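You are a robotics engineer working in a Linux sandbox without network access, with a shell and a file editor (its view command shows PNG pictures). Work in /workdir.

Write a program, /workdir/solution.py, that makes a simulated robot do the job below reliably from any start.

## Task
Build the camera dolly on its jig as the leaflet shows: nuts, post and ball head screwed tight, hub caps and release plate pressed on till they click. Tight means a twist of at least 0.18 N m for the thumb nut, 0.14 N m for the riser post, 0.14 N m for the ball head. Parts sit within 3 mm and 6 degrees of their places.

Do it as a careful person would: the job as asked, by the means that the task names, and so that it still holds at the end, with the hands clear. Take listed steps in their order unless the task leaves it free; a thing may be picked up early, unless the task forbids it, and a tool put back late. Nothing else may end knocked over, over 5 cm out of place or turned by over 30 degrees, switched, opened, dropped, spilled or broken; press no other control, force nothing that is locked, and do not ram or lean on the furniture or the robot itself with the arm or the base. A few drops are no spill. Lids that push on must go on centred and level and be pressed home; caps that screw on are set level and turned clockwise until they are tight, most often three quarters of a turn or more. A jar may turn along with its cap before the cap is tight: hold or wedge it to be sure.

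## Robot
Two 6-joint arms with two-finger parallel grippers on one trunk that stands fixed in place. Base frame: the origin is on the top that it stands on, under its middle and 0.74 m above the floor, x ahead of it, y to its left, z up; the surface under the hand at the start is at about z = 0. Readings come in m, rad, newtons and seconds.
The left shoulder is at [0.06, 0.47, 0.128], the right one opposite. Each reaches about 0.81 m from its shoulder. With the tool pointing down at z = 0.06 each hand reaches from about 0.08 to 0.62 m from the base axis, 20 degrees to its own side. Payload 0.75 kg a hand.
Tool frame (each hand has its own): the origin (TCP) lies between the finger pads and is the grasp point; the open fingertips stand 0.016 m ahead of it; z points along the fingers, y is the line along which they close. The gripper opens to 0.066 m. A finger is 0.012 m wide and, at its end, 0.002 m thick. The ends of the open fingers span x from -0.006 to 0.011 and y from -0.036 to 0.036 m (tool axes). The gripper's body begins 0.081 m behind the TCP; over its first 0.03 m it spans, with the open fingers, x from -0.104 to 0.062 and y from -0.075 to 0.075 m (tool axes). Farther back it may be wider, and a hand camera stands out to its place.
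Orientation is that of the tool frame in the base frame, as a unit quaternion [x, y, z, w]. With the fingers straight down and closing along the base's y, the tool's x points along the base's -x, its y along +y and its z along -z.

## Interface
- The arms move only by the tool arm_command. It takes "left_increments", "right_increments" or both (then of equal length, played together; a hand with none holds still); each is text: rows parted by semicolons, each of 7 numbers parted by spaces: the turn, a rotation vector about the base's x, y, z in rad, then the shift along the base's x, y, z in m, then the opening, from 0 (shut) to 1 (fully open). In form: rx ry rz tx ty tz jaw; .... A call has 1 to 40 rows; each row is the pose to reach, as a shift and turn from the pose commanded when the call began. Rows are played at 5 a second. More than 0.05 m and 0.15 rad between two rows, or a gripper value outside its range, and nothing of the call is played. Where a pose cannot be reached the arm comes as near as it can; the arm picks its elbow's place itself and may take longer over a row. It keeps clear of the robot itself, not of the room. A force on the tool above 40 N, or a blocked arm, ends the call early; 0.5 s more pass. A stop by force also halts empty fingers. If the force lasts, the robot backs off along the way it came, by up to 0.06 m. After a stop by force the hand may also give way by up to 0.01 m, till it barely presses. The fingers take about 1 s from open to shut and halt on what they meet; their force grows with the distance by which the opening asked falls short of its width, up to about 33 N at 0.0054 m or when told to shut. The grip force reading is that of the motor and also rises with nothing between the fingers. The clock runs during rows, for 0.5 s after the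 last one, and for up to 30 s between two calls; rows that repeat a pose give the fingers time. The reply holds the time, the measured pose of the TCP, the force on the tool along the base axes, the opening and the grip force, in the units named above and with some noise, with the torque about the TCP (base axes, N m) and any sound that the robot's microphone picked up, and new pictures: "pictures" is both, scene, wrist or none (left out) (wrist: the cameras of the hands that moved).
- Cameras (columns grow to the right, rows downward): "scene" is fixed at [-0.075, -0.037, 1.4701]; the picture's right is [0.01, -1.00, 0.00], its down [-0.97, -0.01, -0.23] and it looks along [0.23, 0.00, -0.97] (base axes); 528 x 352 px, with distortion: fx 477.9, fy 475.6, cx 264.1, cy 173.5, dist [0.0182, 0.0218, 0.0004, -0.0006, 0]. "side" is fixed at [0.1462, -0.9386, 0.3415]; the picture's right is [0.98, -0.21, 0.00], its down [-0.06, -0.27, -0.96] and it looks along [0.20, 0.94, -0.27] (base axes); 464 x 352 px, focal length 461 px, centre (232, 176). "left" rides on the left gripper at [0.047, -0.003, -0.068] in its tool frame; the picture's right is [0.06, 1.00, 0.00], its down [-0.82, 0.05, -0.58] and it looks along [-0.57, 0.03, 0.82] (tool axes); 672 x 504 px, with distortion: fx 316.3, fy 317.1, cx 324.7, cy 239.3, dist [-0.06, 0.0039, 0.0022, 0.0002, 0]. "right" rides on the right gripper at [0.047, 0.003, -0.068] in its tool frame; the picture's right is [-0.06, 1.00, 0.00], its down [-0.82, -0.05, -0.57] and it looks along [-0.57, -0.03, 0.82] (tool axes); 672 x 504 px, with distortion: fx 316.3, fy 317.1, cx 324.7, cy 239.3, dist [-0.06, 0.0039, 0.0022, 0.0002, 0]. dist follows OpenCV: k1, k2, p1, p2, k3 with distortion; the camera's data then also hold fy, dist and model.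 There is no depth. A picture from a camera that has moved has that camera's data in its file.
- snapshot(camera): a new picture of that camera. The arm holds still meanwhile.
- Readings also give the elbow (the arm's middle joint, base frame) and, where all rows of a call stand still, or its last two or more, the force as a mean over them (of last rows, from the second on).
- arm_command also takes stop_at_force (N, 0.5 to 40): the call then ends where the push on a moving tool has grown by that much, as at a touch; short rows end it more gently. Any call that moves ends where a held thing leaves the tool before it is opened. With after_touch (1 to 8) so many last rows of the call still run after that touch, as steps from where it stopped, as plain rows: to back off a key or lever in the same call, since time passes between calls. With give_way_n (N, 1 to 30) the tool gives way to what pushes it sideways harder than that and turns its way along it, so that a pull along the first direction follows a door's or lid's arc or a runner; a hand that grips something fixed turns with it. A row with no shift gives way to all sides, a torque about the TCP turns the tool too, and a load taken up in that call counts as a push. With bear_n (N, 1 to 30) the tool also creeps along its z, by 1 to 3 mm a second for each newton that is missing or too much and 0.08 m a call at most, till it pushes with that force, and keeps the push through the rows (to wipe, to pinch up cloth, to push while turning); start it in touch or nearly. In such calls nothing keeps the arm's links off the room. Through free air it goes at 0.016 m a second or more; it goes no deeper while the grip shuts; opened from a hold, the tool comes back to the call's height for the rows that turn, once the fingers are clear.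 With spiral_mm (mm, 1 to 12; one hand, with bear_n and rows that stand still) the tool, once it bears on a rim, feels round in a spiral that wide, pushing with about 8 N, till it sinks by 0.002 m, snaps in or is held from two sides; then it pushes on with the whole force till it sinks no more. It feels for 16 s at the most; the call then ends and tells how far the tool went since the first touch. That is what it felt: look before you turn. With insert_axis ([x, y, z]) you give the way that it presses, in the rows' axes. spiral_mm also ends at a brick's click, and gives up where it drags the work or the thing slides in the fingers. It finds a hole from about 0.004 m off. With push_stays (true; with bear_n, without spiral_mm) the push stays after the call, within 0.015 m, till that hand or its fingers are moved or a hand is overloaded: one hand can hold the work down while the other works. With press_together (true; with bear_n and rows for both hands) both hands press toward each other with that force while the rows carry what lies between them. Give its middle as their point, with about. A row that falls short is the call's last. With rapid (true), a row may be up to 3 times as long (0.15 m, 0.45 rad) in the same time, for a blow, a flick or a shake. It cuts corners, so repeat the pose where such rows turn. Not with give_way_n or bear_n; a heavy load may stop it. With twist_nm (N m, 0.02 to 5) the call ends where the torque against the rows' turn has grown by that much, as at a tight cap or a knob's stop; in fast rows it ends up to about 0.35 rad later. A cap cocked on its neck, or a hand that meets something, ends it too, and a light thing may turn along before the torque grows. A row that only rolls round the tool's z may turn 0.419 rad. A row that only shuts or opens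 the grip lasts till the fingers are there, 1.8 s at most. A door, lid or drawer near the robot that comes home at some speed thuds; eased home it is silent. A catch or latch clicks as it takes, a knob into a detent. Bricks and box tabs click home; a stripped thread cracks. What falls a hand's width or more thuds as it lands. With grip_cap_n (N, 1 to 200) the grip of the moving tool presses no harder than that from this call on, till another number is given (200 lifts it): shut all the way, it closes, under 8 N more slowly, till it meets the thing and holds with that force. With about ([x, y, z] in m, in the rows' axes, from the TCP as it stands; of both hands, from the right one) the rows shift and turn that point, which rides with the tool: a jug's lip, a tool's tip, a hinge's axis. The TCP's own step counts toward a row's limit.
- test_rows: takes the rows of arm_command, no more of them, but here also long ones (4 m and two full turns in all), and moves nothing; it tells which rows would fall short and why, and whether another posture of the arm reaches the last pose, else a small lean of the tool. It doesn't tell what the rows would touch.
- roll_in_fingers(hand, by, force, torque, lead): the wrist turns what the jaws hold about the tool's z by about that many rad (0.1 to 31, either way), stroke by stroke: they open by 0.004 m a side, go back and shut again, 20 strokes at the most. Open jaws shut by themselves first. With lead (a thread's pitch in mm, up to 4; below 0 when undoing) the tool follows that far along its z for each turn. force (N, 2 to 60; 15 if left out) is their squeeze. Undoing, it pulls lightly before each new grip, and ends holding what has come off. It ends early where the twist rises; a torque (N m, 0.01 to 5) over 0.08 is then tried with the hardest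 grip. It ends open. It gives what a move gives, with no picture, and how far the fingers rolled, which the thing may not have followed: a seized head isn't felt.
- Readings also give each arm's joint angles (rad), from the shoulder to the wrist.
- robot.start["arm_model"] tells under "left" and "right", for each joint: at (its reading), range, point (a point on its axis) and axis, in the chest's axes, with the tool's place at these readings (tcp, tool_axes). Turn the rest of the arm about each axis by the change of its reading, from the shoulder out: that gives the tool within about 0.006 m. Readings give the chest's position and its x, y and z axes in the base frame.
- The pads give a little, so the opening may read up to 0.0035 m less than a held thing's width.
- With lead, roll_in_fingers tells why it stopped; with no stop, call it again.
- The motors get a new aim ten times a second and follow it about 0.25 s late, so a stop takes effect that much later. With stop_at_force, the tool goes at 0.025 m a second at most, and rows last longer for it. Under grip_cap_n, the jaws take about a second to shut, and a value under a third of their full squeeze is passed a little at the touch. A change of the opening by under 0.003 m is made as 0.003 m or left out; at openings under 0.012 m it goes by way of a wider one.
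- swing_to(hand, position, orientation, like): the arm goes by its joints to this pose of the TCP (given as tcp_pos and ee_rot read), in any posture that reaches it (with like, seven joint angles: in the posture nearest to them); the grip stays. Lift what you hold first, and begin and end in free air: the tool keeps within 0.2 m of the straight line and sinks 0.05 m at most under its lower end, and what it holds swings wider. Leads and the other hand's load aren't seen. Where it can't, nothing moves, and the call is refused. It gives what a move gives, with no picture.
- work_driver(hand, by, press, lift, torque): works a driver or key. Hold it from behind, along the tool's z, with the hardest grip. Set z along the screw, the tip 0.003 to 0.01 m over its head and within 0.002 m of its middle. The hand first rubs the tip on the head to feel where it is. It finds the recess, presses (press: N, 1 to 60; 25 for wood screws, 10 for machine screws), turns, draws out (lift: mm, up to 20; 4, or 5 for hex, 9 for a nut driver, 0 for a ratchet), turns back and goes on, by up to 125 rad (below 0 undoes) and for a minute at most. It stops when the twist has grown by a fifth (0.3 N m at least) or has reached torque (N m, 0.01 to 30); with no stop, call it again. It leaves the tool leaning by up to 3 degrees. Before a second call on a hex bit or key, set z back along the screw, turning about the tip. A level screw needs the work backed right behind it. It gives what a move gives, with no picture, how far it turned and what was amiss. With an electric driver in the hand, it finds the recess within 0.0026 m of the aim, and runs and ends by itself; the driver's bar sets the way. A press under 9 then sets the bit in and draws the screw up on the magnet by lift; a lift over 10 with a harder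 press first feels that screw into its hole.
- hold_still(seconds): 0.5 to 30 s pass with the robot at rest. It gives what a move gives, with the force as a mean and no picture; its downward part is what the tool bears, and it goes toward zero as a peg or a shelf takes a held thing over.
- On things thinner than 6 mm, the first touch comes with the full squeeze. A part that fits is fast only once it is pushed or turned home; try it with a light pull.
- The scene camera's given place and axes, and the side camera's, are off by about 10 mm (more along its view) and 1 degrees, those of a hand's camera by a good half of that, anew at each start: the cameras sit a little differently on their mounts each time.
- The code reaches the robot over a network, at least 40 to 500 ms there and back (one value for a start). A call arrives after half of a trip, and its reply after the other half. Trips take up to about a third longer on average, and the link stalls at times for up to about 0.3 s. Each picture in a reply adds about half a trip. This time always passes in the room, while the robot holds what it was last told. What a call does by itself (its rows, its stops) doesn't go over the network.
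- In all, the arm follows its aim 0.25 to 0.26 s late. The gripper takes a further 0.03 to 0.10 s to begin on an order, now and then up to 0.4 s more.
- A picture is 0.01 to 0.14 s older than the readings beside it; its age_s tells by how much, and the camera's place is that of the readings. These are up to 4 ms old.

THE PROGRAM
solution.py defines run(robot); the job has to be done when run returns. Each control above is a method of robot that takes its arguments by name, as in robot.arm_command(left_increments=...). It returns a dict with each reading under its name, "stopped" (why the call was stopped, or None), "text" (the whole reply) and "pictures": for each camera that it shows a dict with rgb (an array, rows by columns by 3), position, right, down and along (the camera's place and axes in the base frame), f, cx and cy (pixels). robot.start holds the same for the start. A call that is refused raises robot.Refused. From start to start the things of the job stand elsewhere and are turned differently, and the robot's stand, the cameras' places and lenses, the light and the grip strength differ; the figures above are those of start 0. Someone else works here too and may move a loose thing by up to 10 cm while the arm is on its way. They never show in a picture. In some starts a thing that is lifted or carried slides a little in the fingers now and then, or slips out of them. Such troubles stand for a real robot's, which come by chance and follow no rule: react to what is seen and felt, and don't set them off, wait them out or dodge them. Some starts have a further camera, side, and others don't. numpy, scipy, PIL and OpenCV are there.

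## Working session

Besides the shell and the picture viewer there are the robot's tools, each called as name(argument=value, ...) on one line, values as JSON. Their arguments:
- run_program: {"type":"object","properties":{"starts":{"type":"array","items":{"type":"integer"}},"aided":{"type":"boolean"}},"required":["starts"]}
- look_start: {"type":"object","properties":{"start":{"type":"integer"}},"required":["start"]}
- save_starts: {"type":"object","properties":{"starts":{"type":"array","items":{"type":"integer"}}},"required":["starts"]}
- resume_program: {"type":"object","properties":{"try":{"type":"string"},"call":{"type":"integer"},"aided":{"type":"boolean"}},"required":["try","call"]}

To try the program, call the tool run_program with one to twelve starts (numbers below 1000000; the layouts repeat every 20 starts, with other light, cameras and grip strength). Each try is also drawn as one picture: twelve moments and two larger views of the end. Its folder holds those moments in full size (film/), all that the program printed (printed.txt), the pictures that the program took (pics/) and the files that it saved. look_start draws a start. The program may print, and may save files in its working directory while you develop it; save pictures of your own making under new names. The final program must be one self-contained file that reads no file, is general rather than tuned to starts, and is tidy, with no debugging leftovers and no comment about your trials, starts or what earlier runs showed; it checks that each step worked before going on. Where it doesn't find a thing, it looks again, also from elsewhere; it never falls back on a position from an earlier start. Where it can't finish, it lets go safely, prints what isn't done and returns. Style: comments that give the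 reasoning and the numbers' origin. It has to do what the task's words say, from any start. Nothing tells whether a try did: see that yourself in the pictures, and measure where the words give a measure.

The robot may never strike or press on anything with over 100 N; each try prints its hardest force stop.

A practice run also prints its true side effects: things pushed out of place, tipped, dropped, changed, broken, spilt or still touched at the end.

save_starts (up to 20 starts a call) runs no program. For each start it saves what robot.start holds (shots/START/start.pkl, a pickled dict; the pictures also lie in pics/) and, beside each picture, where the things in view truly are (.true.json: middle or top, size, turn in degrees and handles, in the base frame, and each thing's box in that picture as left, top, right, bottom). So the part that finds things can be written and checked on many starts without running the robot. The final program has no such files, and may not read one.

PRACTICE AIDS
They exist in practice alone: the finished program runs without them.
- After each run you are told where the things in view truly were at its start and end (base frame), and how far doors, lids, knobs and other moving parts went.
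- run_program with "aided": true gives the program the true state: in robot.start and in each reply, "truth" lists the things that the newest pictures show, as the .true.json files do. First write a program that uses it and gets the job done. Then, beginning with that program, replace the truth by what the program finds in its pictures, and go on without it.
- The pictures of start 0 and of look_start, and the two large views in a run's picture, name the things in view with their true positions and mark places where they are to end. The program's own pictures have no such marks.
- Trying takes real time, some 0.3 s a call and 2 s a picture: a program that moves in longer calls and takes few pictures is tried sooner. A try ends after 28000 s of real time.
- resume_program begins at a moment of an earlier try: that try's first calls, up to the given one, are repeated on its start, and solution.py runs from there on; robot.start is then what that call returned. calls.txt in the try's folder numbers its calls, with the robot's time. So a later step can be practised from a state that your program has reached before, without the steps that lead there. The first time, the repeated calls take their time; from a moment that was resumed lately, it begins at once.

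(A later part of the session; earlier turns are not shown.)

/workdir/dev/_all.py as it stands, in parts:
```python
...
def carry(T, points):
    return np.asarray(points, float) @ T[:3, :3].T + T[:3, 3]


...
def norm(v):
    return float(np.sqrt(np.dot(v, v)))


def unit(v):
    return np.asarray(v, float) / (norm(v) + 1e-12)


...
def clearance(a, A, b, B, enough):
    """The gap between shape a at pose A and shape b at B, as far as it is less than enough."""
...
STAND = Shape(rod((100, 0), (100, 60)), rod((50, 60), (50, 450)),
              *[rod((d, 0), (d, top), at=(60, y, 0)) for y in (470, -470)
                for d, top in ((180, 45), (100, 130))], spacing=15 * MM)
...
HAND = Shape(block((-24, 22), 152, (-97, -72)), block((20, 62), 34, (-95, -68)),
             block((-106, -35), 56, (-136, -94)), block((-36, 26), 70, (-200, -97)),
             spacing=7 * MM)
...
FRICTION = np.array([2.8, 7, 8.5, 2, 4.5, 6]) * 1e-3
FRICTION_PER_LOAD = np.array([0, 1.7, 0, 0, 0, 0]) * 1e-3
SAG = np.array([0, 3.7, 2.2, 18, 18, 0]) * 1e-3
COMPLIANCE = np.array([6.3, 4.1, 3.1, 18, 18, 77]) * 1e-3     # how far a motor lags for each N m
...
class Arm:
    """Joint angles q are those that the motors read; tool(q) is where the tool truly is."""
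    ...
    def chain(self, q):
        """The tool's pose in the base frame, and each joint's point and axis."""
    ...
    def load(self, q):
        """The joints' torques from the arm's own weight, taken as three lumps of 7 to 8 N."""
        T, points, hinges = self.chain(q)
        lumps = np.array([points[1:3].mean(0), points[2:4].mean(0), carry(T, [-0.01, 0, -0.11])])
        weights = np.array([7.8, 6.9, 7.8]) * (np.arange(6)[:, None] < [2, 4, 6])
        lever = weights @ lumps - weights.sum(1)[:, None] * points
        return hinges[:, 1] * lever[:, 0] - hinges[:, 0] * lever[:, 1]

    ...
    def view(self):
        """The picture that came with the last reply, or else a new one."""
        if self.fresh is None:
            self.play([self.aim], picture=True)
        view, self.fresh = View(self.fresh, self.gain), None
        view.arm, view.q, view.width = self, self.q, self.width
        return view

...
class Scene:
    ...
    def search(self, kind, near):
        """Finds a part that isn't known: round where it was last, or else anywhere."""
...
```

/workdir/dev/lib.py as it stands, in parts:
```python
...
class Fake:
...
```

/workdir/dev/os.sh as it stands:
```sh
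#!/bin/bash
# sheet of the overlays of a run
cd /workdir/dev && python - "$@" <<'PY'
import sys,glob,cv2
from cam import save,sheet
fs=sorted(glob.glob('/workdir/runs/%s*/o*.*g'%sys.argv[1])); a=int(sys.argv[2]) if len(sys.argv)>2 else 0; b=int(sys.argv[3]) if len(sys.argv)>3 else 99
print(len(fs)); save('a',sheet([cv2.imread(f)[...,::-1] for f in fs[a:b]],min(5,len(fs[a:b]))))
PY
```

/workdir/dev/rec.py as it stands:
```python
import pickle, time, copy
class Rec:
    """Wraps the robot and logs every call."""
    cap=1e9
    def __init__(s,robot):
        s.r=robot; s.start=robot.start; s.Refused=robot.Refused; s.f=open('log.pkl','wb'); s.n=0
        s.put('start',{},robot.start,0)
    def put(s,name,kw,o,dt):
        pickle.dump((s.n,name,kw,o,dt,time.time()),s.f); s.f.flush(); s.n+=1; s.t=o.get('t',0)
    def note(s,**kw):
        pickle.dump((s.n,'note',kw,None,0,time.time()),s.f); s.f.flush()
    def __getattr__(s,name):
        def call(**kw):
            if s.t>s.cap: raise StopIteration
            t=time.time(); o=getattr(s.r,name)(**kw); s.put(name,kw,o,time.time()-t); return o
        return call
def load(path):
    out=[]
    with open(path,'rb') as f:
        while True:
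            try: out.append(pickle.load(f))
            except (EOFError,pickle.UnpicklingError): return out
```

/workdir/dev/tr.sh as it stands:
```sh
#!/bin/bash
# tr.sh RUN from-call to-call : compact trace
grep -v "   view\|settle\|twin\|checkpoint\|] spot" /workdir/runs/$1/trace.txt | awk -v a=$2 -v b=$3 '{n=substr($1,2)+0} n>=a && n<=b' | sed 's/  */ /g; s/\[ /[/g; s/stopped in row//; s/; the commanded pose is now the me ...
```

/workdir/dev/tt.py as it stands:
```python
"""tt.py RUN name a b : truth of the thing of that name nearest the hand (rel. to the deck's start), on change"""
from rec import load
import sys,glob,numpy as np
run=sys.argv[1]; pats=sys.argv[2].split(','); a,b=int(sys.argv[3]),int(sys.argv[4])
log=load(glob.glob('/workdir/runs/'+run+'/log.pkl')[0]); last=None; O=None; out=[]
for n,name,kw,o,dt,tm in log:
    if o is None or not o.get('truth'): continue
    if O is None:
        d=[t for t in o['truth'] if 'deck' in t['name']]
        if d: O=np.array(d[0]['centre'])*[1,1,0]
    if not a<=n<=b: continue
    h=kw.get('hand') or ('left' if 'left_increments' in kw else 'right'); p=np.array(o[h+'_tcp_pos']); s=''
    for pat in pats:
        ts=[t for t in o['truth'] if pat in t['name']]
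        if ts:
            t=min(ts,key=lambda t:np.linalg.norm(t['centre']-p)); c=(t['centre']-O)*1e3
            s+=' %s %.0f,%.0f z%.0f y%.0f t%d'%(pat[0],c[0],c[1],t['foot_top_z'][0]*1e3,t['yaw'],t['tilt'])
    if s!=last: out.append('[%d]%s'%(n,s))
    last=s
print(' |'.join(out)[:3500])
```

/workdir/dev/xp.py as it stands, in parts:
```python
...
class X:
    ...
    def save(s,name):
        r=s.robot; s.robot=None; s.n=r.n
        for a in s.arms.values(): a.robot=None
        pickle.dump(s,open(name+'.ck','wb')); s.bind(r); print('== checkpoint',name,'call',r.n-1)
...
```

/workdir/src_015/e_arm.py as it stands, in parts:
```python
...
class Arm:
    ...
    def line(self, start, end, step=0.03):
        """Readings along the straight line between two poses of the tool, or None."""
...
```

```bash
cd /workdir/dev; python3 - <<'E'
from lib import *
import re
# all the stops for reach, with the hand's distance to the own foot and upper arm; and the closest poses that were reached
rows=[]
for run in sorted(glob.glob('../runs/0[12]*_start*')):
    if not os.path.exists(run+'/log.pkl') or run<'../runs/015': continue
    log=load(run+'/log.pkl'); A={h:Arm(Fake(log[0][3]),h) for h in ('left','right')}
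    for n,name,kw,o,dt,tm in log:
        if o is None or name!='arm_command': continue
        for h,a in A.items():
            if h+'_increments' not in kw: continue
            q=np.delete(o[h+'_joint angles'],2); m=re.search(h+r' hand out of reach.*',o['text'])
            if q[2]>2.35 or m:
                T,p,_=a.chain(q); P=carry(T,HAND.probes); u=unit(p[2]-p[1]); t=np.clip((P-p[1])@u,0,a.upper); du=np.linalg.norm(P-p[1]-t[:,None]*u,axis=1).min()
                w=p[3]-p[1]
                rows.append((q[2],run[8:],n,q,du*1e3,clearance(HAND,T,STAND,np.eye(4),.2)*1e3,norm(w)*1e3,norm(w[:2])*1e3,w[2]*1e3,m and m.group(0)[58:150]))
seen=set()
for r in sorted(rows,key=lambda r:-r[0]):
    k=(r[1],round(r[0],1),bool(r[-1]))
    if k in seen or (len(seen)>14 and not r[-1]): continue
    seen.add(k); print(r[1],r[2],r[3],'upper %.0f stand %.0f wrist %.0f (%.0f,%.0f)'%r[4:9],r[9] or '')
E
```

```text
020_start10 348 [-0.53 -0.44  2.77  1.09  0.92  1.08] upper 116 stand 30 wrist 171 (145,91) row 1 (row 1: the arm would meet the robot's body; short by 0.011 m and 0.017 rad)
020_start1 395 [ 1.22 -0.34  2.71 -0.56  0.57 -2.56] upper 83 stand 28 wrist 188 (166,89) 
019_start17 141 [ 1.63 -0.20  2.69 -0.90  0.75  1.05] upper 142 stand 49 wrist 193 (181,68) 
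019_start11 140 [ 1.42 -0.26  2.67 -0.57  0.80 -0.68] upper 110 stand 32 wrist 198 (181,82) 
020_start11 59 [ 1.89  0.05  2.66 -0.96  1.06  2.68] upper 118 stand 22 wrist 201 (199,23) 
020_start1 397 [ 1.22 -0.42  2.65 -0.50  0.70 -2.65] upper 89 stand 36 wrist 205 (169,115) 
019_start17 143 [ 1.64 -0.30  2.65 -0.79  0.85  0.90] upper 140 stand 58 wrist 205 (182,95) 
020_start11 62 [ 1.89 -0.07  2.63 -0.91  1.15  2.55] upper 117 stand 28 wrist 209 (202,52) 
020_start18 363 [ 0.94 -0.14  2.63 -1.74  0.46 -1.26] upper 160 stand 69 wrist 210 (199,67) 
019_start11 141 [ 1.42 -0.35  2.63 -0.51  0.92 -0.78] upper 109 stand 45 wrist 211 (182,107) 
016_start15 88 [ 1.47 -0.11  2.61 -1.33  0.80 -0.83] upper 163 stand 78 wrist 216 (206,65) 
020_start11 56 [ 2.07 -0.05  2.61 -0.81  1.23  2.60] upper 108 stand 30 wrist 216 (209,53) row 32 (row 32: the arm would meet the robot's body; short by 0.003 m and 0.0 rad)
020_start5 314 [ 1.07 -0.14  2.61 -1.65  0.44  1.73] upper 173 stand 120 wrist 217 (205,72) 
019_start15 101 [ 1.44 -0.13  2.58 -1.23  0.78 -0.94] upper 169 stand 83 wrist 225 (212,75) 
020_start7 253 [ 0.55 -0.21  2.55  0.43  0.70  1.92] upper 142 stand 45 wrist 232 (211,97) 
```

```bash
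cd /workdir/dev; grep -n "checkpoint\|TROUBLE" ../runs/020_start1/trace.txt | cut -d: -f2- | cut -c1-90 | head -32; grep "SLID\|\] *view.* False" ../runs/020_start1/trace.txt | cut -c1-120 | head -8;  grep -c "view.* False" ../runs/020_start*/trace.txt | tr '\n' ' '
```

```text
[16 69] == checkpoint c00 call 16
[31 136] == checkpoint c01 call 31
[45 174] == checkpoint c02 call 45
[109 296] == checkpoint c03 call 109
[176 428] == checkpoint c04 call 176
[199 475] TROUBLE the wheel does not go on
[224 530] TROUBLE the wheel does not go on
[249 592] == checkpoint c05 call 249
[265 631] == checkpoint c06 call 265
[292 693] == checkpoint c07 call 292
[309 732] == checkpoint c08 call 309
[330 785] == checkpoint c09 call 330
[345 818] == checkpoint c10 call 345
[364 865] TROUBLE the hub cap does not go on
[387 921] TROUBLE the hub cap does not go on
[411 1008] TROUBLE the hub cap does not go on
[433 1067] TROUBLE the hub cap does not go on
[459 1147] TROUBLE the hub cap does not go on
[463 1154] TROUBLE the hub cap is not where it was
[504 1309] == checkpoint c11 call 504
[539 1436] TROUBLE the hub cap does not go on
[543 1442] TROUBLE the hub cap is not where it was
[561 1481] == checkpoint c12 call 561
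[596 1567] TROUBLE the riser post does not go on
[622 1633] TROUBLE the riser post does not go on
[649 1699] TROUBLE the riser post does not go on
[674 1761] TROUBLE the riser post does not go on
[698 1824] TROUBLE the riser post does not go on
[703 1839] TROUBLE the riser post is not where it was
[726 1898] TROUBLE the riser post does not go on
[409 1001]    view left 2392 True [-1.19  4.23  0.09 -0.89 -0.07 -3.04] SLID
[455 1135]    view left 2358 True [-1.14  5.78 -0.12  0.23  0.84 -1.37] SLID
../runs/020_start0/trace.txt:0 ../runs/020_start1/trace.txt:0 ../runs/020_start10/trace.txt:1 ../runs/020_start11/trace.txt:0 ../runs/020_start14/trace.txt:1 ../runs/020_start15/trace.txt:0 ../runs/020_start17/trace.txt:14 ../runs/020_start18/trace.txt:0 ../runs/020_start2/trace.txt:0 ../runs/020_start3/trace.txt:0 ../runs/020_start5/trace.txt:0 ../runs/020_start7/trace.txt:0 
```

```bash
cd /workdir/dev; ./tr.sh 020_start1 176 250 135 | grep -v "grip \[" | head -90
```

```text
[176 428] plan wheel 0 1.2 left pick 0.2 slack 5.0 tilt 15 [4.99 150.25 36.83] None
[178 435] track wheel 0.83 0.83 [0.02 0.05 0.19 -0.05 -1.47 -0.69] tilt 90.0
[184 444] grabbed w 50.6 of 52.0 [1.77 -6.1 4.41 21.81 28.64 12.69] [-1.6 2.6 -0.1]
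[186 448] track wheel 0.65 0.65 [0.22 -0.66 1.01 -18.85 -4.73 0.45] tilt 88.3
[186 448] track wheel 0.65 0.65 [0.21 -0.66 1.07 -20.59 -7.25 0.31] tilt 88.2
[186 448] deck 0.66 158 [0.0 -0.52 -0.02 0.78 -0.03 -8.16]
[186 448] track axle 0.71 0.71 [0.09 0.33 0.01 0.01 0.02 0.13] tilt 0.0
[188 452] pushed to 27.8 [-1.26 -3.66 32.77] 1.1 [-9.5 18.7 -0.6]
[189 456] stirred to 27.8 [1.08 -6.56 32.84] 1.1 [-5.2 14.9 -3.0]
[191 458] track wheel 0.66 0.66 [-0.01 -0.12 -0.07 -7.37 -3.88 0.03] tilt 90.0
[191 458] track wheel 0.65 0.65 [0.01 -0.23 -0.19 -12.98 -6.83 -0.09] tilt 89.6
[191 458] deck 0.76 170 [-0.24 -0.49 -0.02 1.17 -0.02 -11.34]
[191 458] track axle 0.73 0.73 [0.5 0.44 0.01 -0.08 0.05 1.52] tilt 0.1
[193 462] pushed to 27.8 [-0.34 -3.05 32.77] 1.1 [-9.3 16.8 0.3]
[194 466] stirred to 27.8 [-2.01 -6.53 32.75] 0.9 [-7.1 16.3 -0.7]
[196 468] track wheel 0.64 0.64 [0.0 -0.28 -0.27 -13.95 -3.55 1.36] tilt 89.4
[196 468] track wheel 0.64 0.64 [0.0 -0.63 -0.59 -30.79 -7.27 2.55] tilt 88.4
[196 468] deck 0.77 181 [-0.16 -0.35 -0.02 1.03 -0.08 -13.24]
[196 468] track axle 0.71 0.71 [0.52 0.41 0.01 -0.06 0.06 3.52] tilt 0.1
[198 471] pushed to 27.8 [-1.1 -4.37 32.72] 1.4 [-10.1 19.6 0.5]
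[199 475] stirred to 27.8 [-1.34 -6.33 32.67] 1.1 [-7.0 18.5 -1.3]
[199 475] TROUBLE the wheel does not go on
[201 482] track wheel 0.67 0.67 [0.2 -0.12 -0.32 -3.43 -7.54 -2.4] tilt 87.4
[201 482] track wheel 0.67 0.67 [0.34 -0.22 -0.49 -6.36 -14.24 -2.77] tilt 87.0
[202 484] down [1.31 -1.9 -0.36 -4.38 4.66 -4.47] [0.4 -1.1 4.3]
[204 488] track wheel 0.53 0.82 [2.05 -1.33 0.1 -1.56 -0.27 -2.99] tilt 89.9
[204 488] plan wheel 0 1.1 left pick 0.2 slack 5.0 tilt 15 [57.03 113.64 37.12] None
[205 492] track wheel 0.81 0.81 [0.03 -0.05 0.03 0.33 -2.05 -0.59] tilt 89.9
[210 499] grabbed w 50.8 of 52.0 [1.66 -1.48 3.72 26.51 39.08 -0.45] [-3.8 3.8 -2.1]
[212 507] track wheel 0.35 0.35 [0.47 0.4 0.01 17.33 0.56 -2.34] tilt 89.5
[212 507] track wheel 0.39 0.8 [-0.18 2.47 2.71 46.34 29.48 1.7] tilt 87.9
[212 507] deck 0.7 76 [-0.15 -0.1 0.0 0.14 -0.01 -13.32]
[212 507] track axle 0.75 0.75 [0.32 -0.18 -0.0 -0.05 0.0 2.76] tilt 0.1
[214 511] pushed to 27.8 [-0.85 -6.58 33.55] 0.6 [-4.3 12.4 2.9]
[216 513] track wheel 0.8 0.8 [0.01 -0.02 0.01 -0.09 0.92 0.05] tilt 90.1
[216 513] track wheel 0.8 0.8 [0.01 -0.02 0.01 0.1 0.77 0.4] tilt 90.1
[216 513] deck 0.61 116 [-0.15 -0.12 0.0 0.27 -0.03 -13.93]
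[216 513] track axle 0.71 0.71 [0.41 -0.33 -0.0 -0.04 0.0 3.52] tilt 0.0
[218 516] pushed to 27.8 [2.06 -4.86 33.19] 0.8 [-9.4 16.5 1.1]
[219 520] stirred to 27.8 [2.21 -7.25 32.84] 0.6 [-1.4 9.1 -1.7]
[221 522] track wheel 0.81 0.81 [0.01 0.03 0.04 -3.0 0.46 0.65] tilt 90.3
[221 522] track wheel 0.81 0.81 [0.02 0.02 0.03 -3.24 3.23 0.91] tilt 90.3
[221 522] deck 0.71 66 [-0.15 -0.11 0.0 0.11 -0.0 -12.97]
[221 522] track axle 0.73 0.73 [0.32 -0.43 -0.0 -0.05 0.0 1.38] tilt 0.0
[223 526] pushed to 27.8 [1.43 -3.86 33.32] 0.6 [-7.4 15.7 0.2]
[224 530] stirred to 27.8 [1.75 -5.65 33.36] 0.8 [-6.2 11.3 -1.5]
[224 530] TROUBLE the wheel does not go on
[226 540] track wheel 0.75 0.75 [0.02 -0.01 -0.02 3.06 -2.27 -0.93] tilt 88.0
[226 540] track wheel 0.76 0.76 [0.02 -0.01 -0.02 4.69 -3.17 -1.17] tilt 88.0
[227 543] down [2.44 -2.43 0.66 -8.58 2.73 -6.49] [1.6 -2.8 5.8]
[229 547] track wheel 0.54 0.82 [2.51 -2.6 0.1 0.53 -2.34 -5.52] tilt 89.9
[229 547] plan wheel 0 1.2 left pick 0.2 slack 5.0 tilt 15 [57.47 112.35 37.12] None
[230 550] track wheel 0.81 0.8 [0.02 -0.01 0.03 2.33 -4.01 -1.84] tilt 89.9
[233 555] grabbed w 51.3 of 52.0 [2.43 -1.9 6.39 2.29 9.32 2.14] [-5.6 7.1 -0.7]
[235 565] track wheel 0.38 0.38 [-0.2 0.38 0.46 -11.81 2.92 5.67] tilt 90.9
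[235 565] track wheel 0.38 0.83 [1.28 3.6 5.18 11.68 19.94 -2.26] tilt 89.6
[235 565] deck 0.62 196 [-0.52 -0.19 0.01 0.28 0.01 -13.13]
[235 565] track axle 0.67 0.67 [0.69 -0.29 -0.0 -0.05 0.0 5.16] tilt 0.0
[237 569] pushed to 27.8 [1.17 -4.94 33.29] 0.3 [-7.4 11.7 -0.1]
[238 573] stirred to 27.8 [2.69 -6.56 33.09] 0.7 [-5.8 11.8 -1.3]
[240 576] track wheel 0.82 0.82 [0.02 0.03 0.03 -1.72 -2.85 0.31] tilt 89.8
[240 576] track wheel 0.82 0.82 [0.01 0.03 0.02 -2.05 -5.65 0.24] tilt 89.9
[240 576] deck 0.61 199 [-0.52 -0.19 0.0 0.31 -0.01 -13.78]
[240 576] track axle 0.62 0.62 [1.09 0.28 -0.01 -0.09 -0.0 14.46] tilt 0.0
[242 579] pushed to 27.8 [-0.25 -1.59 32.15] 0.9 [-12.6 15.6 3.3]
[243 583] stirred to 27.7 [-0.75 -0.84 25.72] 0.3 [-6.8 5.8 -2.1]
[244 584] pushed to 19.2 [-0.81 -0.86 17.35] 0.1 [-6.8 6.1 -1.1]
[245 586] pushed to 10.8 [-0.38 -0.96 7.38] 0.1 [-6.9 5.0 -1.1]
[246 587] pushed to 0.9 [-0.63 -0.86 0.23] 0.3 [-9.3 9.1 -0.1]
[247 588] pushed to -3.0 [-0.46 -0.87 0.06] 0.9 [-15.7 20.1 2.7]
[249 592] deck 0.67 309 [-0.77 -0.38 -0.07 0.14 -1.15 -18.83]
[249 592] track axle 0.67 0.67 [1.13 0.98 0.0 0.02 0.05 10.88] tilt 0.1
[249 592] track wheel 0.82 0.82 [0.42 0.25 0.45 1.63 3.9 -4.34] tilt 89.9
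[249 592] track wheel 0.52 0.52 [0.4 -1.18 0.48 -26.1 13.64 0.38] tilt 91.5
[249 592] on seat wheel 0.82 [0.61 0.25 0.26]
[249 592] plan wheel 0 1.3 right pick 0.2 slack 5.0 tilt 15 [5.0 -149.98 36.91] None
```

```bash
cd /workdir/dev; cat cl.py; awk '{n=substr($1,2)+0} n>=176 && n<=199' ../runs/020_start1/trace.txt | grep "settle\|view" | sed 's/  */ /g' | cut -c1-110; python3 cl.py 020_start1 177 199 | cut -c1-170
```

```text
"""cl.py RUN a b : calls with tool pose (in the mat's frame as the program had it)"""
from lib import *
import sys
run=sys.argv[1]; a,b=int(sys.argv[2]),int(sys.argv[3])
log=load(glob.glob('/workdir/runs/'+run+'*/log.pkl')[0]); s=Dev(Fake(log[0][3]))
for n,name,kw,o,dt,tm in log:
    if o is None or name=='note' or n>b: continue
    for ar in s.arms: ar.take(o)
    for ar in s.arms:
        if ar.fresh is not None: s.picture(ar)
    if n<a: continue
    for ar in s.arms:
        inc=kw.get(ar.name+'_increments')
        if inc or kw.get('hand')==ar.name:
            T=ar.tool(); tips=[carry(T,[0.003,sg*(ar.width/2+.001),0.016])*1e3 for sg in (1,-1)]
            print(n,name[:5],ar.name[0],len(inc.split(';')) if inc else '', 'pad',np.round(carry(T,[0,0,.01])*1e3,1),'tilt %.1f roll %.2f w %.1f'%(angle(T[:3,2],-EZ)/DEG,ar.roll(ar.q),ar.width*1e3),'tipz %.1f %.1f'%(tips[0][2],tips[1][2]),'F',np.round(ar.force),'tw %.2f'%ar.twist,(o['stopped'] or '')[:40])
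[176 428] view right 2794 True [ 0.06 -0.09 -0.02 -0.45 1.41 0.65] 
[178 435] view left 2379 True [ 0.08 0.01 0.29 1.31 -0.14 -1.17] 
[179 438] settle [ 2.35 -2.41 0.30]
[180 439] settle [-1.27 1.27 -1.85]
[181 440] settle [ 2.63 -4.07 3.26]
[182 441] settle [ 0.33 1.99 -0.97]
[186 448] view left 2505 True [-0.02 -0.00 0.08 0.94 -0.67 0.19] 
[191 458] view left 2314 True [-0.07 0.06 -0.28 -0.73 1.30 0.21] 
[196 468] view left 2426 True [ 0.01 0.20 -0.23 1.36 0.69 -0.78] 
177 arm_c r 4 pad [-65.80   3.40  77.10] tilt 3.6 roll -2.97 w 39.6 tipz 71.1 71.5 F [2.00 5.00 1.00] tw -0.03 
178 arm_c r 2 pad [-68.50  -1.90  65.50] tilt 1.1 roll -2.97 w 39.6 tipz 59.4 59.6 F [ -4.00 -12.00  -2.00] tw -0.02 
179 arm_c r 2 pad [-67.80   2.90  71.70] tilt 2.5 roll -2.97 w 39.6 tipz 65.6 66.0 F [ 4.00 11.00  1.00] tw 0.01 
180 arm_c r 2 pad [-68.90  -1.30  64.70] tilt 0.8 roll -2.97 w 39.6 tipz 58.6 58.9 F [ -4.00 -11.00  -2.00] tw 0.00 
181 arm_c r 2 pad [-68.90   2.90  71.20] tilt 2.0 roll -2.98 w 39.6 tipz 65.0 65.6 F [ 0.00  0.00 -3.00] tw 0.00 
182 arm_c r 4 pad [-67.00   2.20  72.60] tilt 1.9 roll -2.98 w 26.6 tipz 66.6 66.9 F [4.00 9.00 3.00] tw 0.03 
183 arm_c r 4 pad [-67.00   2.40  73.00] tilt 2.0 roll -2.98 w 40.0 tipz 66.8 67.3 F [-2.00 -6.00 -1.00] tw -0.01 
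184 arm_c r 2 pad [-68.70  -0.70  66.40] tilt 0.8 roll -2.98 w 40.0 tipz 60.2 60.7 F [-3.00 -8.00  1.00] tw -0.03 
185 arm_c r 2 pad [-68.20   2.90  74.00] tilt 1.8 roll -2.99 w 40.0 tipz 67.7 68.5 F [ 3.00  6.00 -1.00] tw 0.00 
186 arm_c r 2 pad [-67.50  -0.70  68.10] tilt 0.9 roll -2.99 w 40.0 tipz 61.8 62.4 F [-2.00 -4.00  1.00] tw -0.04 
187 arm_c r 2 pad [-67.20   1.90  72.60] tilt 1.4 roll -2.99 w 40.0 tipz 66.2 67.1 F [-2.00 -5.00 -3.00] tw -0.01 
188 arm_c r 4 pad [-66.50   1.60  73.60] tilt 1.5 roll -2.99 w 26.6 tipz 67.4 68.0 F [ 4.00 13.00  7.00] tw -0.05 
189 arm_c r 4 pad [-66.40   1.70  73.20] tilt 1.5 roll -2.99 w 40.0 tipz 66.8 67.7 F [-0.00  2.00 -0.00] tw -0.02 
190 arm_c r 8 pad [-64.50   0.50 116.60] tilt 7.2 roll -3.00 w 40.0 tipz 110.3 111.8 F [ 4.00 13.00  2.00] tw -0.02 
191 arm_c r 40 pad [  10.60 -135.00  155.40] tilt 4.2 roll -0.45 w 40.0 tipz 148.7 149.7 F [6.00 9.00 2.00] tw 0.02 
192 arm_c r 27 pad [   1.80 -329.40  158.60] tilt 0.5 roll 2.75 w 40.0 tipz 152.6 152.5 F [5.00 4.00 1.00] tw -0.01 
193 arm_c l 29 pad [-69.10  -0.30 115.50] tilt 0.3 roll -2.48 w 38.5 tipz 109.5 109.6 F [-2.00  6.00 -1.00] tw 0.00 
194 arm_c l 7 pad [-68.60  -0.90  68.70] tilt 1.1 roll -2.50 w 38.5 tipz 62.8 62.6 F [ 2.00 -2.00  2.00] tw -0.00 
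195 arm_c l 4 pad [-68.30  -0.60  68.50] tilt 1.1 roll -2.50 w 26.6 tipz 62.6 62.4 F [-1.00  1.00 -0.00] tw 0.05 
196 arm_c l 1 pad [-68.30  -0.60  68.50] tilt 1.1 roll -2.50 w 27.0 tipz 62.6 62.4 F [ 2.00 -2.00  3.00] tw -0.01 
197 arm_c l 6 pad [-68.40  -0.70  68.30] tilt 1.1 roll -0.12 w 26.6 tipz 62.5 62.2 F [ 1.00 -2.00  2.00] tw 0.00 
198 arm_c l 1 pad [-68.40  -0.70  68.30] tilt 1.1 roll -0.11 w 26.6 tipz 62.5 62.2 F [ 1.00 -2.00  3.00] tw 0.01 
199 arm_c l 22 pad [-68.50  -0.60  68.30] tilt 1.2 roll 0.45 w 26.6 tipz 62.3 62.3 F [-0.00 -0.00  0.00] tw -0.17 stopped in row 5 (left hand): the torque
```

```bash
cd /workdir/dev; sed -i "s#glob.glob('/workdir/runs/'+run+'\*/log.pkl')\[0\]#'/workdir/runs/'+run+'/log.pkl'#" cl.py lib.py; sed -i "s#runs/%s\*/o#runs/%s/o#" os.sh; grep -n "glob" tt.py | cut -c1-150; cat > fr.py <<'E'
from lib import *
def data(run):
    log=load('/workdir/runs/%s/log.pkl'%run); A={h:Arm(Fake(log[0][3]),h) for h in ('left','right')}; D={h:[] for h in A}; last={}
    for n,name,kw,o,dt,tm in log:
        if name!='note': O,K,N=o,kw,n; continue
        h=kw['arm']; a=A[h]; q=kw['q']; aim=kw['aim']; load_=a.load(q)
        if h in last and not O['stopped']:
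            D[h].append(dict(n=N,q=q,aim=aim,q0=last[h][0],aim0=last[h][1],load=load_,pic=K.get('pictures')=='wrist',rows=K[h+'_increments'].count(';')+1,F=np.array(O[h+'_contact_force']),M=np.array(O[h+'_moment']),lag=aim-q+SAG*load_))
        last[h]=q,aim
    return D
if __name__=='__main__':
    out={}
    for run in sorted(os.path.basename(r) for r in glob.glob('/workdir/runs/020_*')+glob.glob('/workdir/runs/019_start22')):
        out[run]=D=data(run)
        for h,d in D.items():
            d=[x for x in d if x['pic']]
            lag=np.array([x['lag'] for x in d]); model=np.array([FRICTION+FRICTION_PER_LOAD*abs(x['load']) for x in d]); r=lag/model
            print(run[4:].ljust(8),h[0],len(d),'half-range',(np.percentile(r,85,0)-np.percentile(r,15,0))/2,'mid',(np.percentile(r,85,0)+np.percentile(r,15,0))/2)
    pickle.dump(out,open('/tmp/fr.pkl','wb'))
E
python3 fr.py
```

```text
3:import sys,glob,numpy as np
5:log=load(glob.glob('/workdir/runs/'+run+'/log.pkl')[0]); last=None; O=None; out=[]
start22  l 9 half-range [0.74 1.32 0.93 1.51 0.69 1.12] mid [-0.04 -0.03  0.23  0.52 -0.03  0.07]
start22  r 33 half-range [0.85 1.08 1.19 1.03 1.14 0.69] mid [-0.15  0.09 -0.12  0.22  0.36  0.15]
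start0   l 50 half-range [1.21 1.19 1.25 2.19 1.27 0.90] mid [ 0.05 -0.17  0.38 -0.50 -0.27 -0.11]
start0   r 24 half-range [0.97 1.06 1.43 1.96 1.60 0.67] mid [ 0.19  0.21 -0.39  0.06  0.19  0.13]
start1   l 115 half-range [1.53 1.32 1.24 2.30 1.90 1.11] mid [-0.62 -0.43  1.60 -0.03 -0.72  0.25]
start1   r 38 half-range [1.38 1.20 1.35 1.56 1.57 1.06] mid [ 0.39  0.09 -0.08 -0.28  0.18  0.30]
start10  l 39 half-range [1.94 4.59 3.29 9.84 7.44 5.37] mid [ 0.67  3.66  2.31  8.88 -6.47 -4.65]
start10  r 24 half-range [1.38 1.17 0.95 2.90 1.49 0.94] mid [-0.64  0.13  0.23 -1.27 -0.86 -0.33]
start11  l 29 half-range [0.72 1.03 0.87 1.05 1.30 0.67] mid [0.04 0.14 0.05 0.30 0.03 0.25]
start11  r 44 half-range [1.49 1.25 1.42 3.44 2.89 1.15] mid [-0.41 -0.09  0.36  1.77  0.62  0.09]
start14  l 30 half-range [1.13 1.25 1.01 1.69 1.10 0.77] mid [ 0.60 -0.09  0.47 -0.18 -0.43 -0.01]
start14  r 40 half-range [1.15 1.00 1.05 1.85 1.12 0.61] mid [ 0.09  0.07  0.33  0.16 -0.32  0.01]
start15  l 36 half-range [1.27 1.21 0.93 1.16 1.27 1.06] mid [-0.08  0.00  0.18 -0.35 -0.22  0.61]
start15  r 43 half-range [1.73 1.14 1.35 3.61 1.75 1.21] mid [ 0.63  0.06  0.03 -0.50  1.14  0.21]Traceback (most recent call last):
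  File "/workdir/dev/fr.py", line 14, in <module>
    out[run]=D=data(run)
               ~~~~^^^^^
  File "/workdir/dev/fr.py", line 8, in data
    D[h].append(dict(n=N,q=q,aim=aim,q0=last[h][0],aim0=last[h][1],load=load_,pic=K.get('pictures')=='wrist',rows=K[h+'_increments'].count(';')+1,F=np.array(O[h+'_contact_force']),M=np.array(O[h+'_moment']),lag=aim-q+SAG*load_))
                                                                                                                  ~^^^^^^^^^^^^^^^^^
KeyError: 'right_increments'
```

```bash
cd /workdir/dev; cat > fr2.py <<'E'
from lib import *
from PIL import Image,ImageDraw
def data(run):
    log=load('/workdir/runs/%s/log.pkl'%run); A={h:Arm(Fake(log[0][3]),h) for h in ('left','right')}; D={h:[] for h in A}; cnt={h:0 for h in A}
    for n,name,kw,o,dt,tm in log:
        if name=='swing_to': cnt[kw['hand']]=0
        if name!='note': O,K,N=o,kw,n; continue
        h=kw['arm']; a=A[h]; q=kw['q']; aim=kw['aim']; L=a.load(q)
        if h+'_increments' not in K or O['stopped'] or 'out of reach' in O['text']: continue
        cnt[h]+=1
        T,p,hg=a.chain(q); J=np.r_[np.cross(hg,T[:3,3]-p).T,hg.T]; W=np.r_[O[h+'_contact_force'],O[h+'_moment']]; tau=-J.T@W
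        D[h].append(dict(n=N,q=q,aim=aim,J=J,tau=tau,cnt=cnt[h],pic=K.get('pictures')=='wrist',lag=aim-q+SAG*L,load=L))
    return D
if __name__=='__main__':
    runs=['020_start%d'%k for k in (1,11,2,17,14,3)]; im=Image.new('RGB',(1400,len(runs)*150),'white'); dr=ImageDraw.Draw(im)
    for i,run in enumerate(runs):
        for j,(h,d) in enumerate(data(run).items()):
            y0=i*150+75; dr.line([j*700,y0,j*700+690,y0],'gray'); dr.text((j*700+3,y0-70),run+h,'black')
            for v in (-5,5): dr.line([j*700,y0+v*8,j*700+690,y0+v*8],'#ddd')
            for k,x in enumerate(d):
                e=x['J'][:3]@(COMPLIANCE*x['tau']-x['lag'])*1e3; X=j*700+k*690/max(len(d),300)
                if x['cnt']==1: dr.line([X,y0-60,X,y0+60],'orange')
                for v,c in zip(e,('red','green','blue')): dr.ellipse([X-1,y0-v*8-1,X+1,y0-v*8+1],c)
    im.save('/workdir/v/a.png')
E
python3 fr2.py
```

```text
(no output)
```

View /workdir/v/a.png

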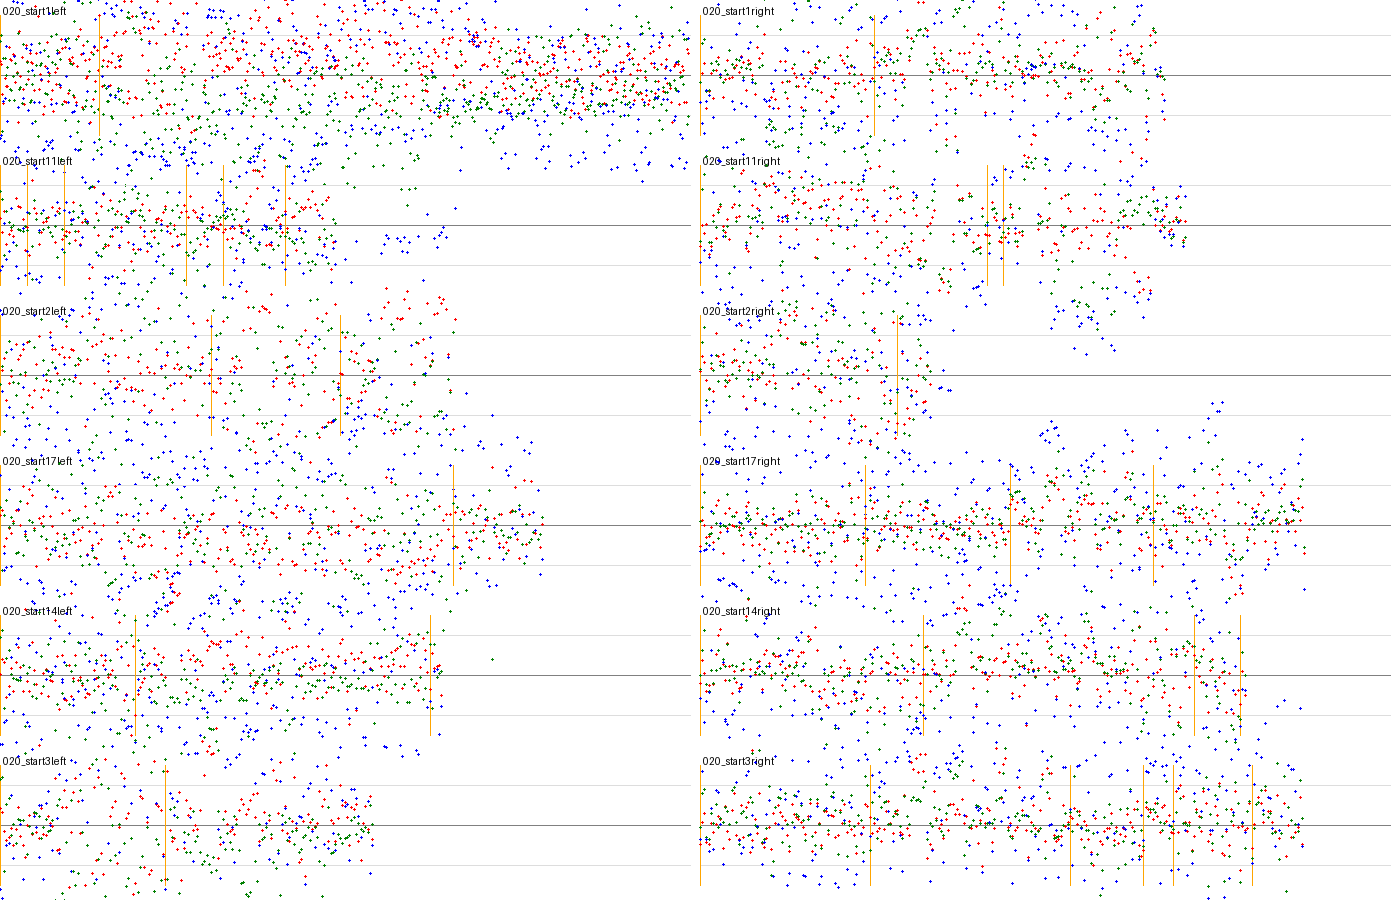

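```bash
cd /workdir/dev; cat > fr3.py <<'E'
from fr2 import *
runs=['020_start%d'%k for k in (1,11,2,17,14,3)]; im=Image.new('RGB',(1400,len(runs)*150),'white'); dr=ImageDraw.Draw(im)
for i,run in enumerate(runs):
    for j,(h,d) in enumerate(data(run).items()):
        lag=np.array([x['lag'] for x in d]); tau=np.array([x['tau'] for x in d])
        dl,dt=np.diff(lag,axis=0),np.diff(tau,axis=0)
        if i<2: print(run,h,'slope',(dl*dt).sum(0)/(dt*dt).sum(0)*1e3,'corr',np.array([np.corrcoef(dl[:,k],dt[:,k])[0,1] for k in range(6)]))
        y0=i*150+75; dr.line([j*700,y0,j*700+690,y0],'gray'); dr.text((j*700+3,y0-70),run+h,'black')
        for v in (-10,10): dr.line([j*700,y0+v*2.5,j*700+690,y0+v*2.5],'#ddd')
        for k,x in enumerate(d):
            X=j*700+k*690/max(len(d),300)
            if x['cnt']==1: dr.line([X,y0-60,X,y0+60],'orange')
            if x['pic']:
              for v,c in zip(x['lag'][[0,2]]*1e3,('red','blue')): dr.ellipse([X-2,y0-v*2.5-2,X+2,y0-v*2.5+2],c)
im.save('/workdir/v/a.png')
E
python3 fr3.py
```

```text
020_start1 left slope [ 4.95  4.66  3.01 10.89  1.55 61.15] corr [0.65 0.47 0.77 0.62 0.33 0.37]
020_start1 right slope [ 4.35  4.48  3.20  9.87  0.37 69.17] corr [0.68 0.35 0.70 0.53 0.06 0.38]
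020_start11 left slope [ 0.70  4.63  3.12  0.79  0.58 71.70] corr [0.10 0.44 0.71 0.06 0.09 0.58]
020_start11 right slope [ 1.46  1.58  2.91  1.43  0.72 76.66] corr [0.21 0.14 0.67 0.10 0.15 0.40]
```

View /workdir/v/a.png

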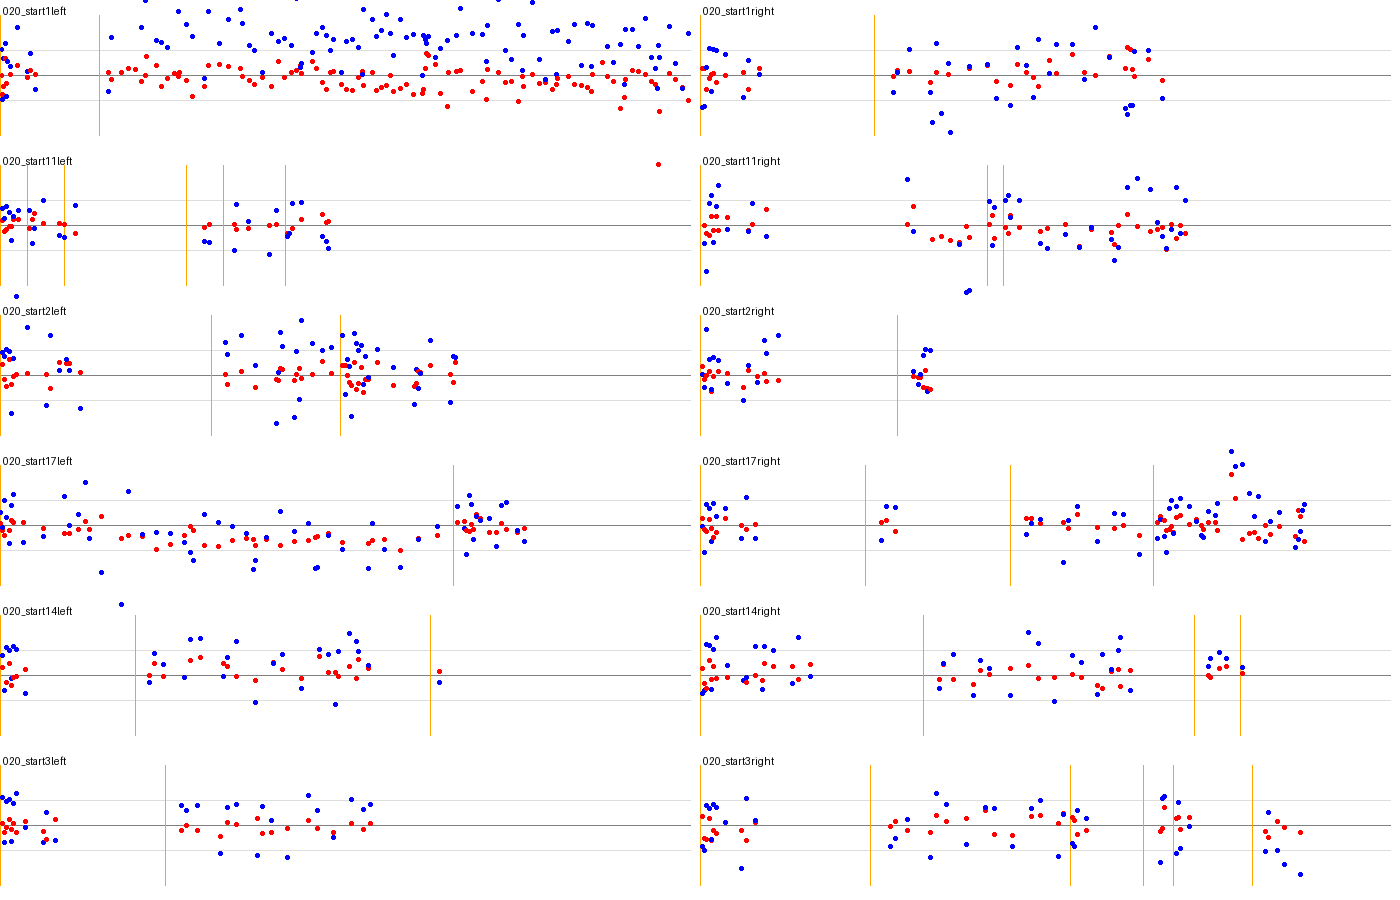

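```bash
cd /workdir/dev; cat > fr4.py <<'E'
from lib import *
S=[];J1=[];dts=[]
for run in sorted(glob.glob('../runs/020*_start*')+glob.glob('../runs/019*_start*')):
    log=[l for l in load(run+'/log.pkl') if l[1]!='note']; A={h:Arm(Fake(log[0][3]),h) for h in ('left','right')}
    for k,(n,name,kw,o,dt,tm) in enumerate(log):
        if name=='swing_to':
            h=kw['hand']; p=log[k-1][3]
            S.append((n,*o[h+'_contact_force'],*(np.array(o[h+'_tcp_pos'])-p[h+'_tcp_pos'])*1e3,o['t']-p['t'],dt))
            if len(S)==3: print(o['text'][-400:])
S=np.array(S); a=S[S[:,0]<3]; b=S[S[:,0]>=3]
print(len(a),'first: F mean',a[:,1:4].mean(0),'sd',a[:,1:4].std(0),'moved',a[:,4:7].std(0),'dt',np.median(a[:,7]))
print(len(b),'later: F mean',np.median(b[:,1:4],0),'mad',1.48*np.median(abs(b[:,1:4]-np.median(b[:,1:4],0)),0),'moved',np.percentile(abs(b[:,4:7]),90,axis=0),'dt',np.median(b[:,7]),np.median(b[:,8]))
E
python3 fr4.py; grep -n "swing" k*.py e*.py m*.py n*.py t*.py xp.py 2>/dev/null | cut -c1-160 | head
```

```text
 -0.3106, 0.1737]
right_ee_rot: [0.734, -0.679, 0.019, 0.005]
right_contact_force: [0.3, -0.1, -0.1]
right_moment: [0.03, -0.01, -0.01]
right_gripper_width: 0.0292
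right_finger_force: 0.0
right_joint angles: [0.583, -0.171, 0.0, 1.944, -0.04, 1.372, -1.056]
right_elbow: [0.0661, -0.466, 0.434]
chest position: [-0.0001, -0.0001, 0.128]
chest axes: [[1.0, 0.0, 0.0], [0.0, 1.0, 0.0], [0.0, 0.0, 1.0]]
48 first: F mean [ 0.04  0.17 -0.81] sd [1.99 3.24 2.40] moved [0.33 0.38 1.55] dt 1.0
81 later: F mean [-0.70 -0.30 -0.20] mad [1.92 2.52 0.89] moved [0.20 0.30 0.20] dt 0.8999999999999773 6.484599351882935
k1.py:10:        if name=='swing_to': C[kw['hand']]=pose(Rotation.from_quat(kw['orientation']).as_matrix(),kw['position']); hs=[kw['hand']]
t3.py:6:        if name=='swing_to': cmd[kw['hand']]=pose(Rotation.from_quat(kw['orientation']).as_matrix(),kw['position'])
```

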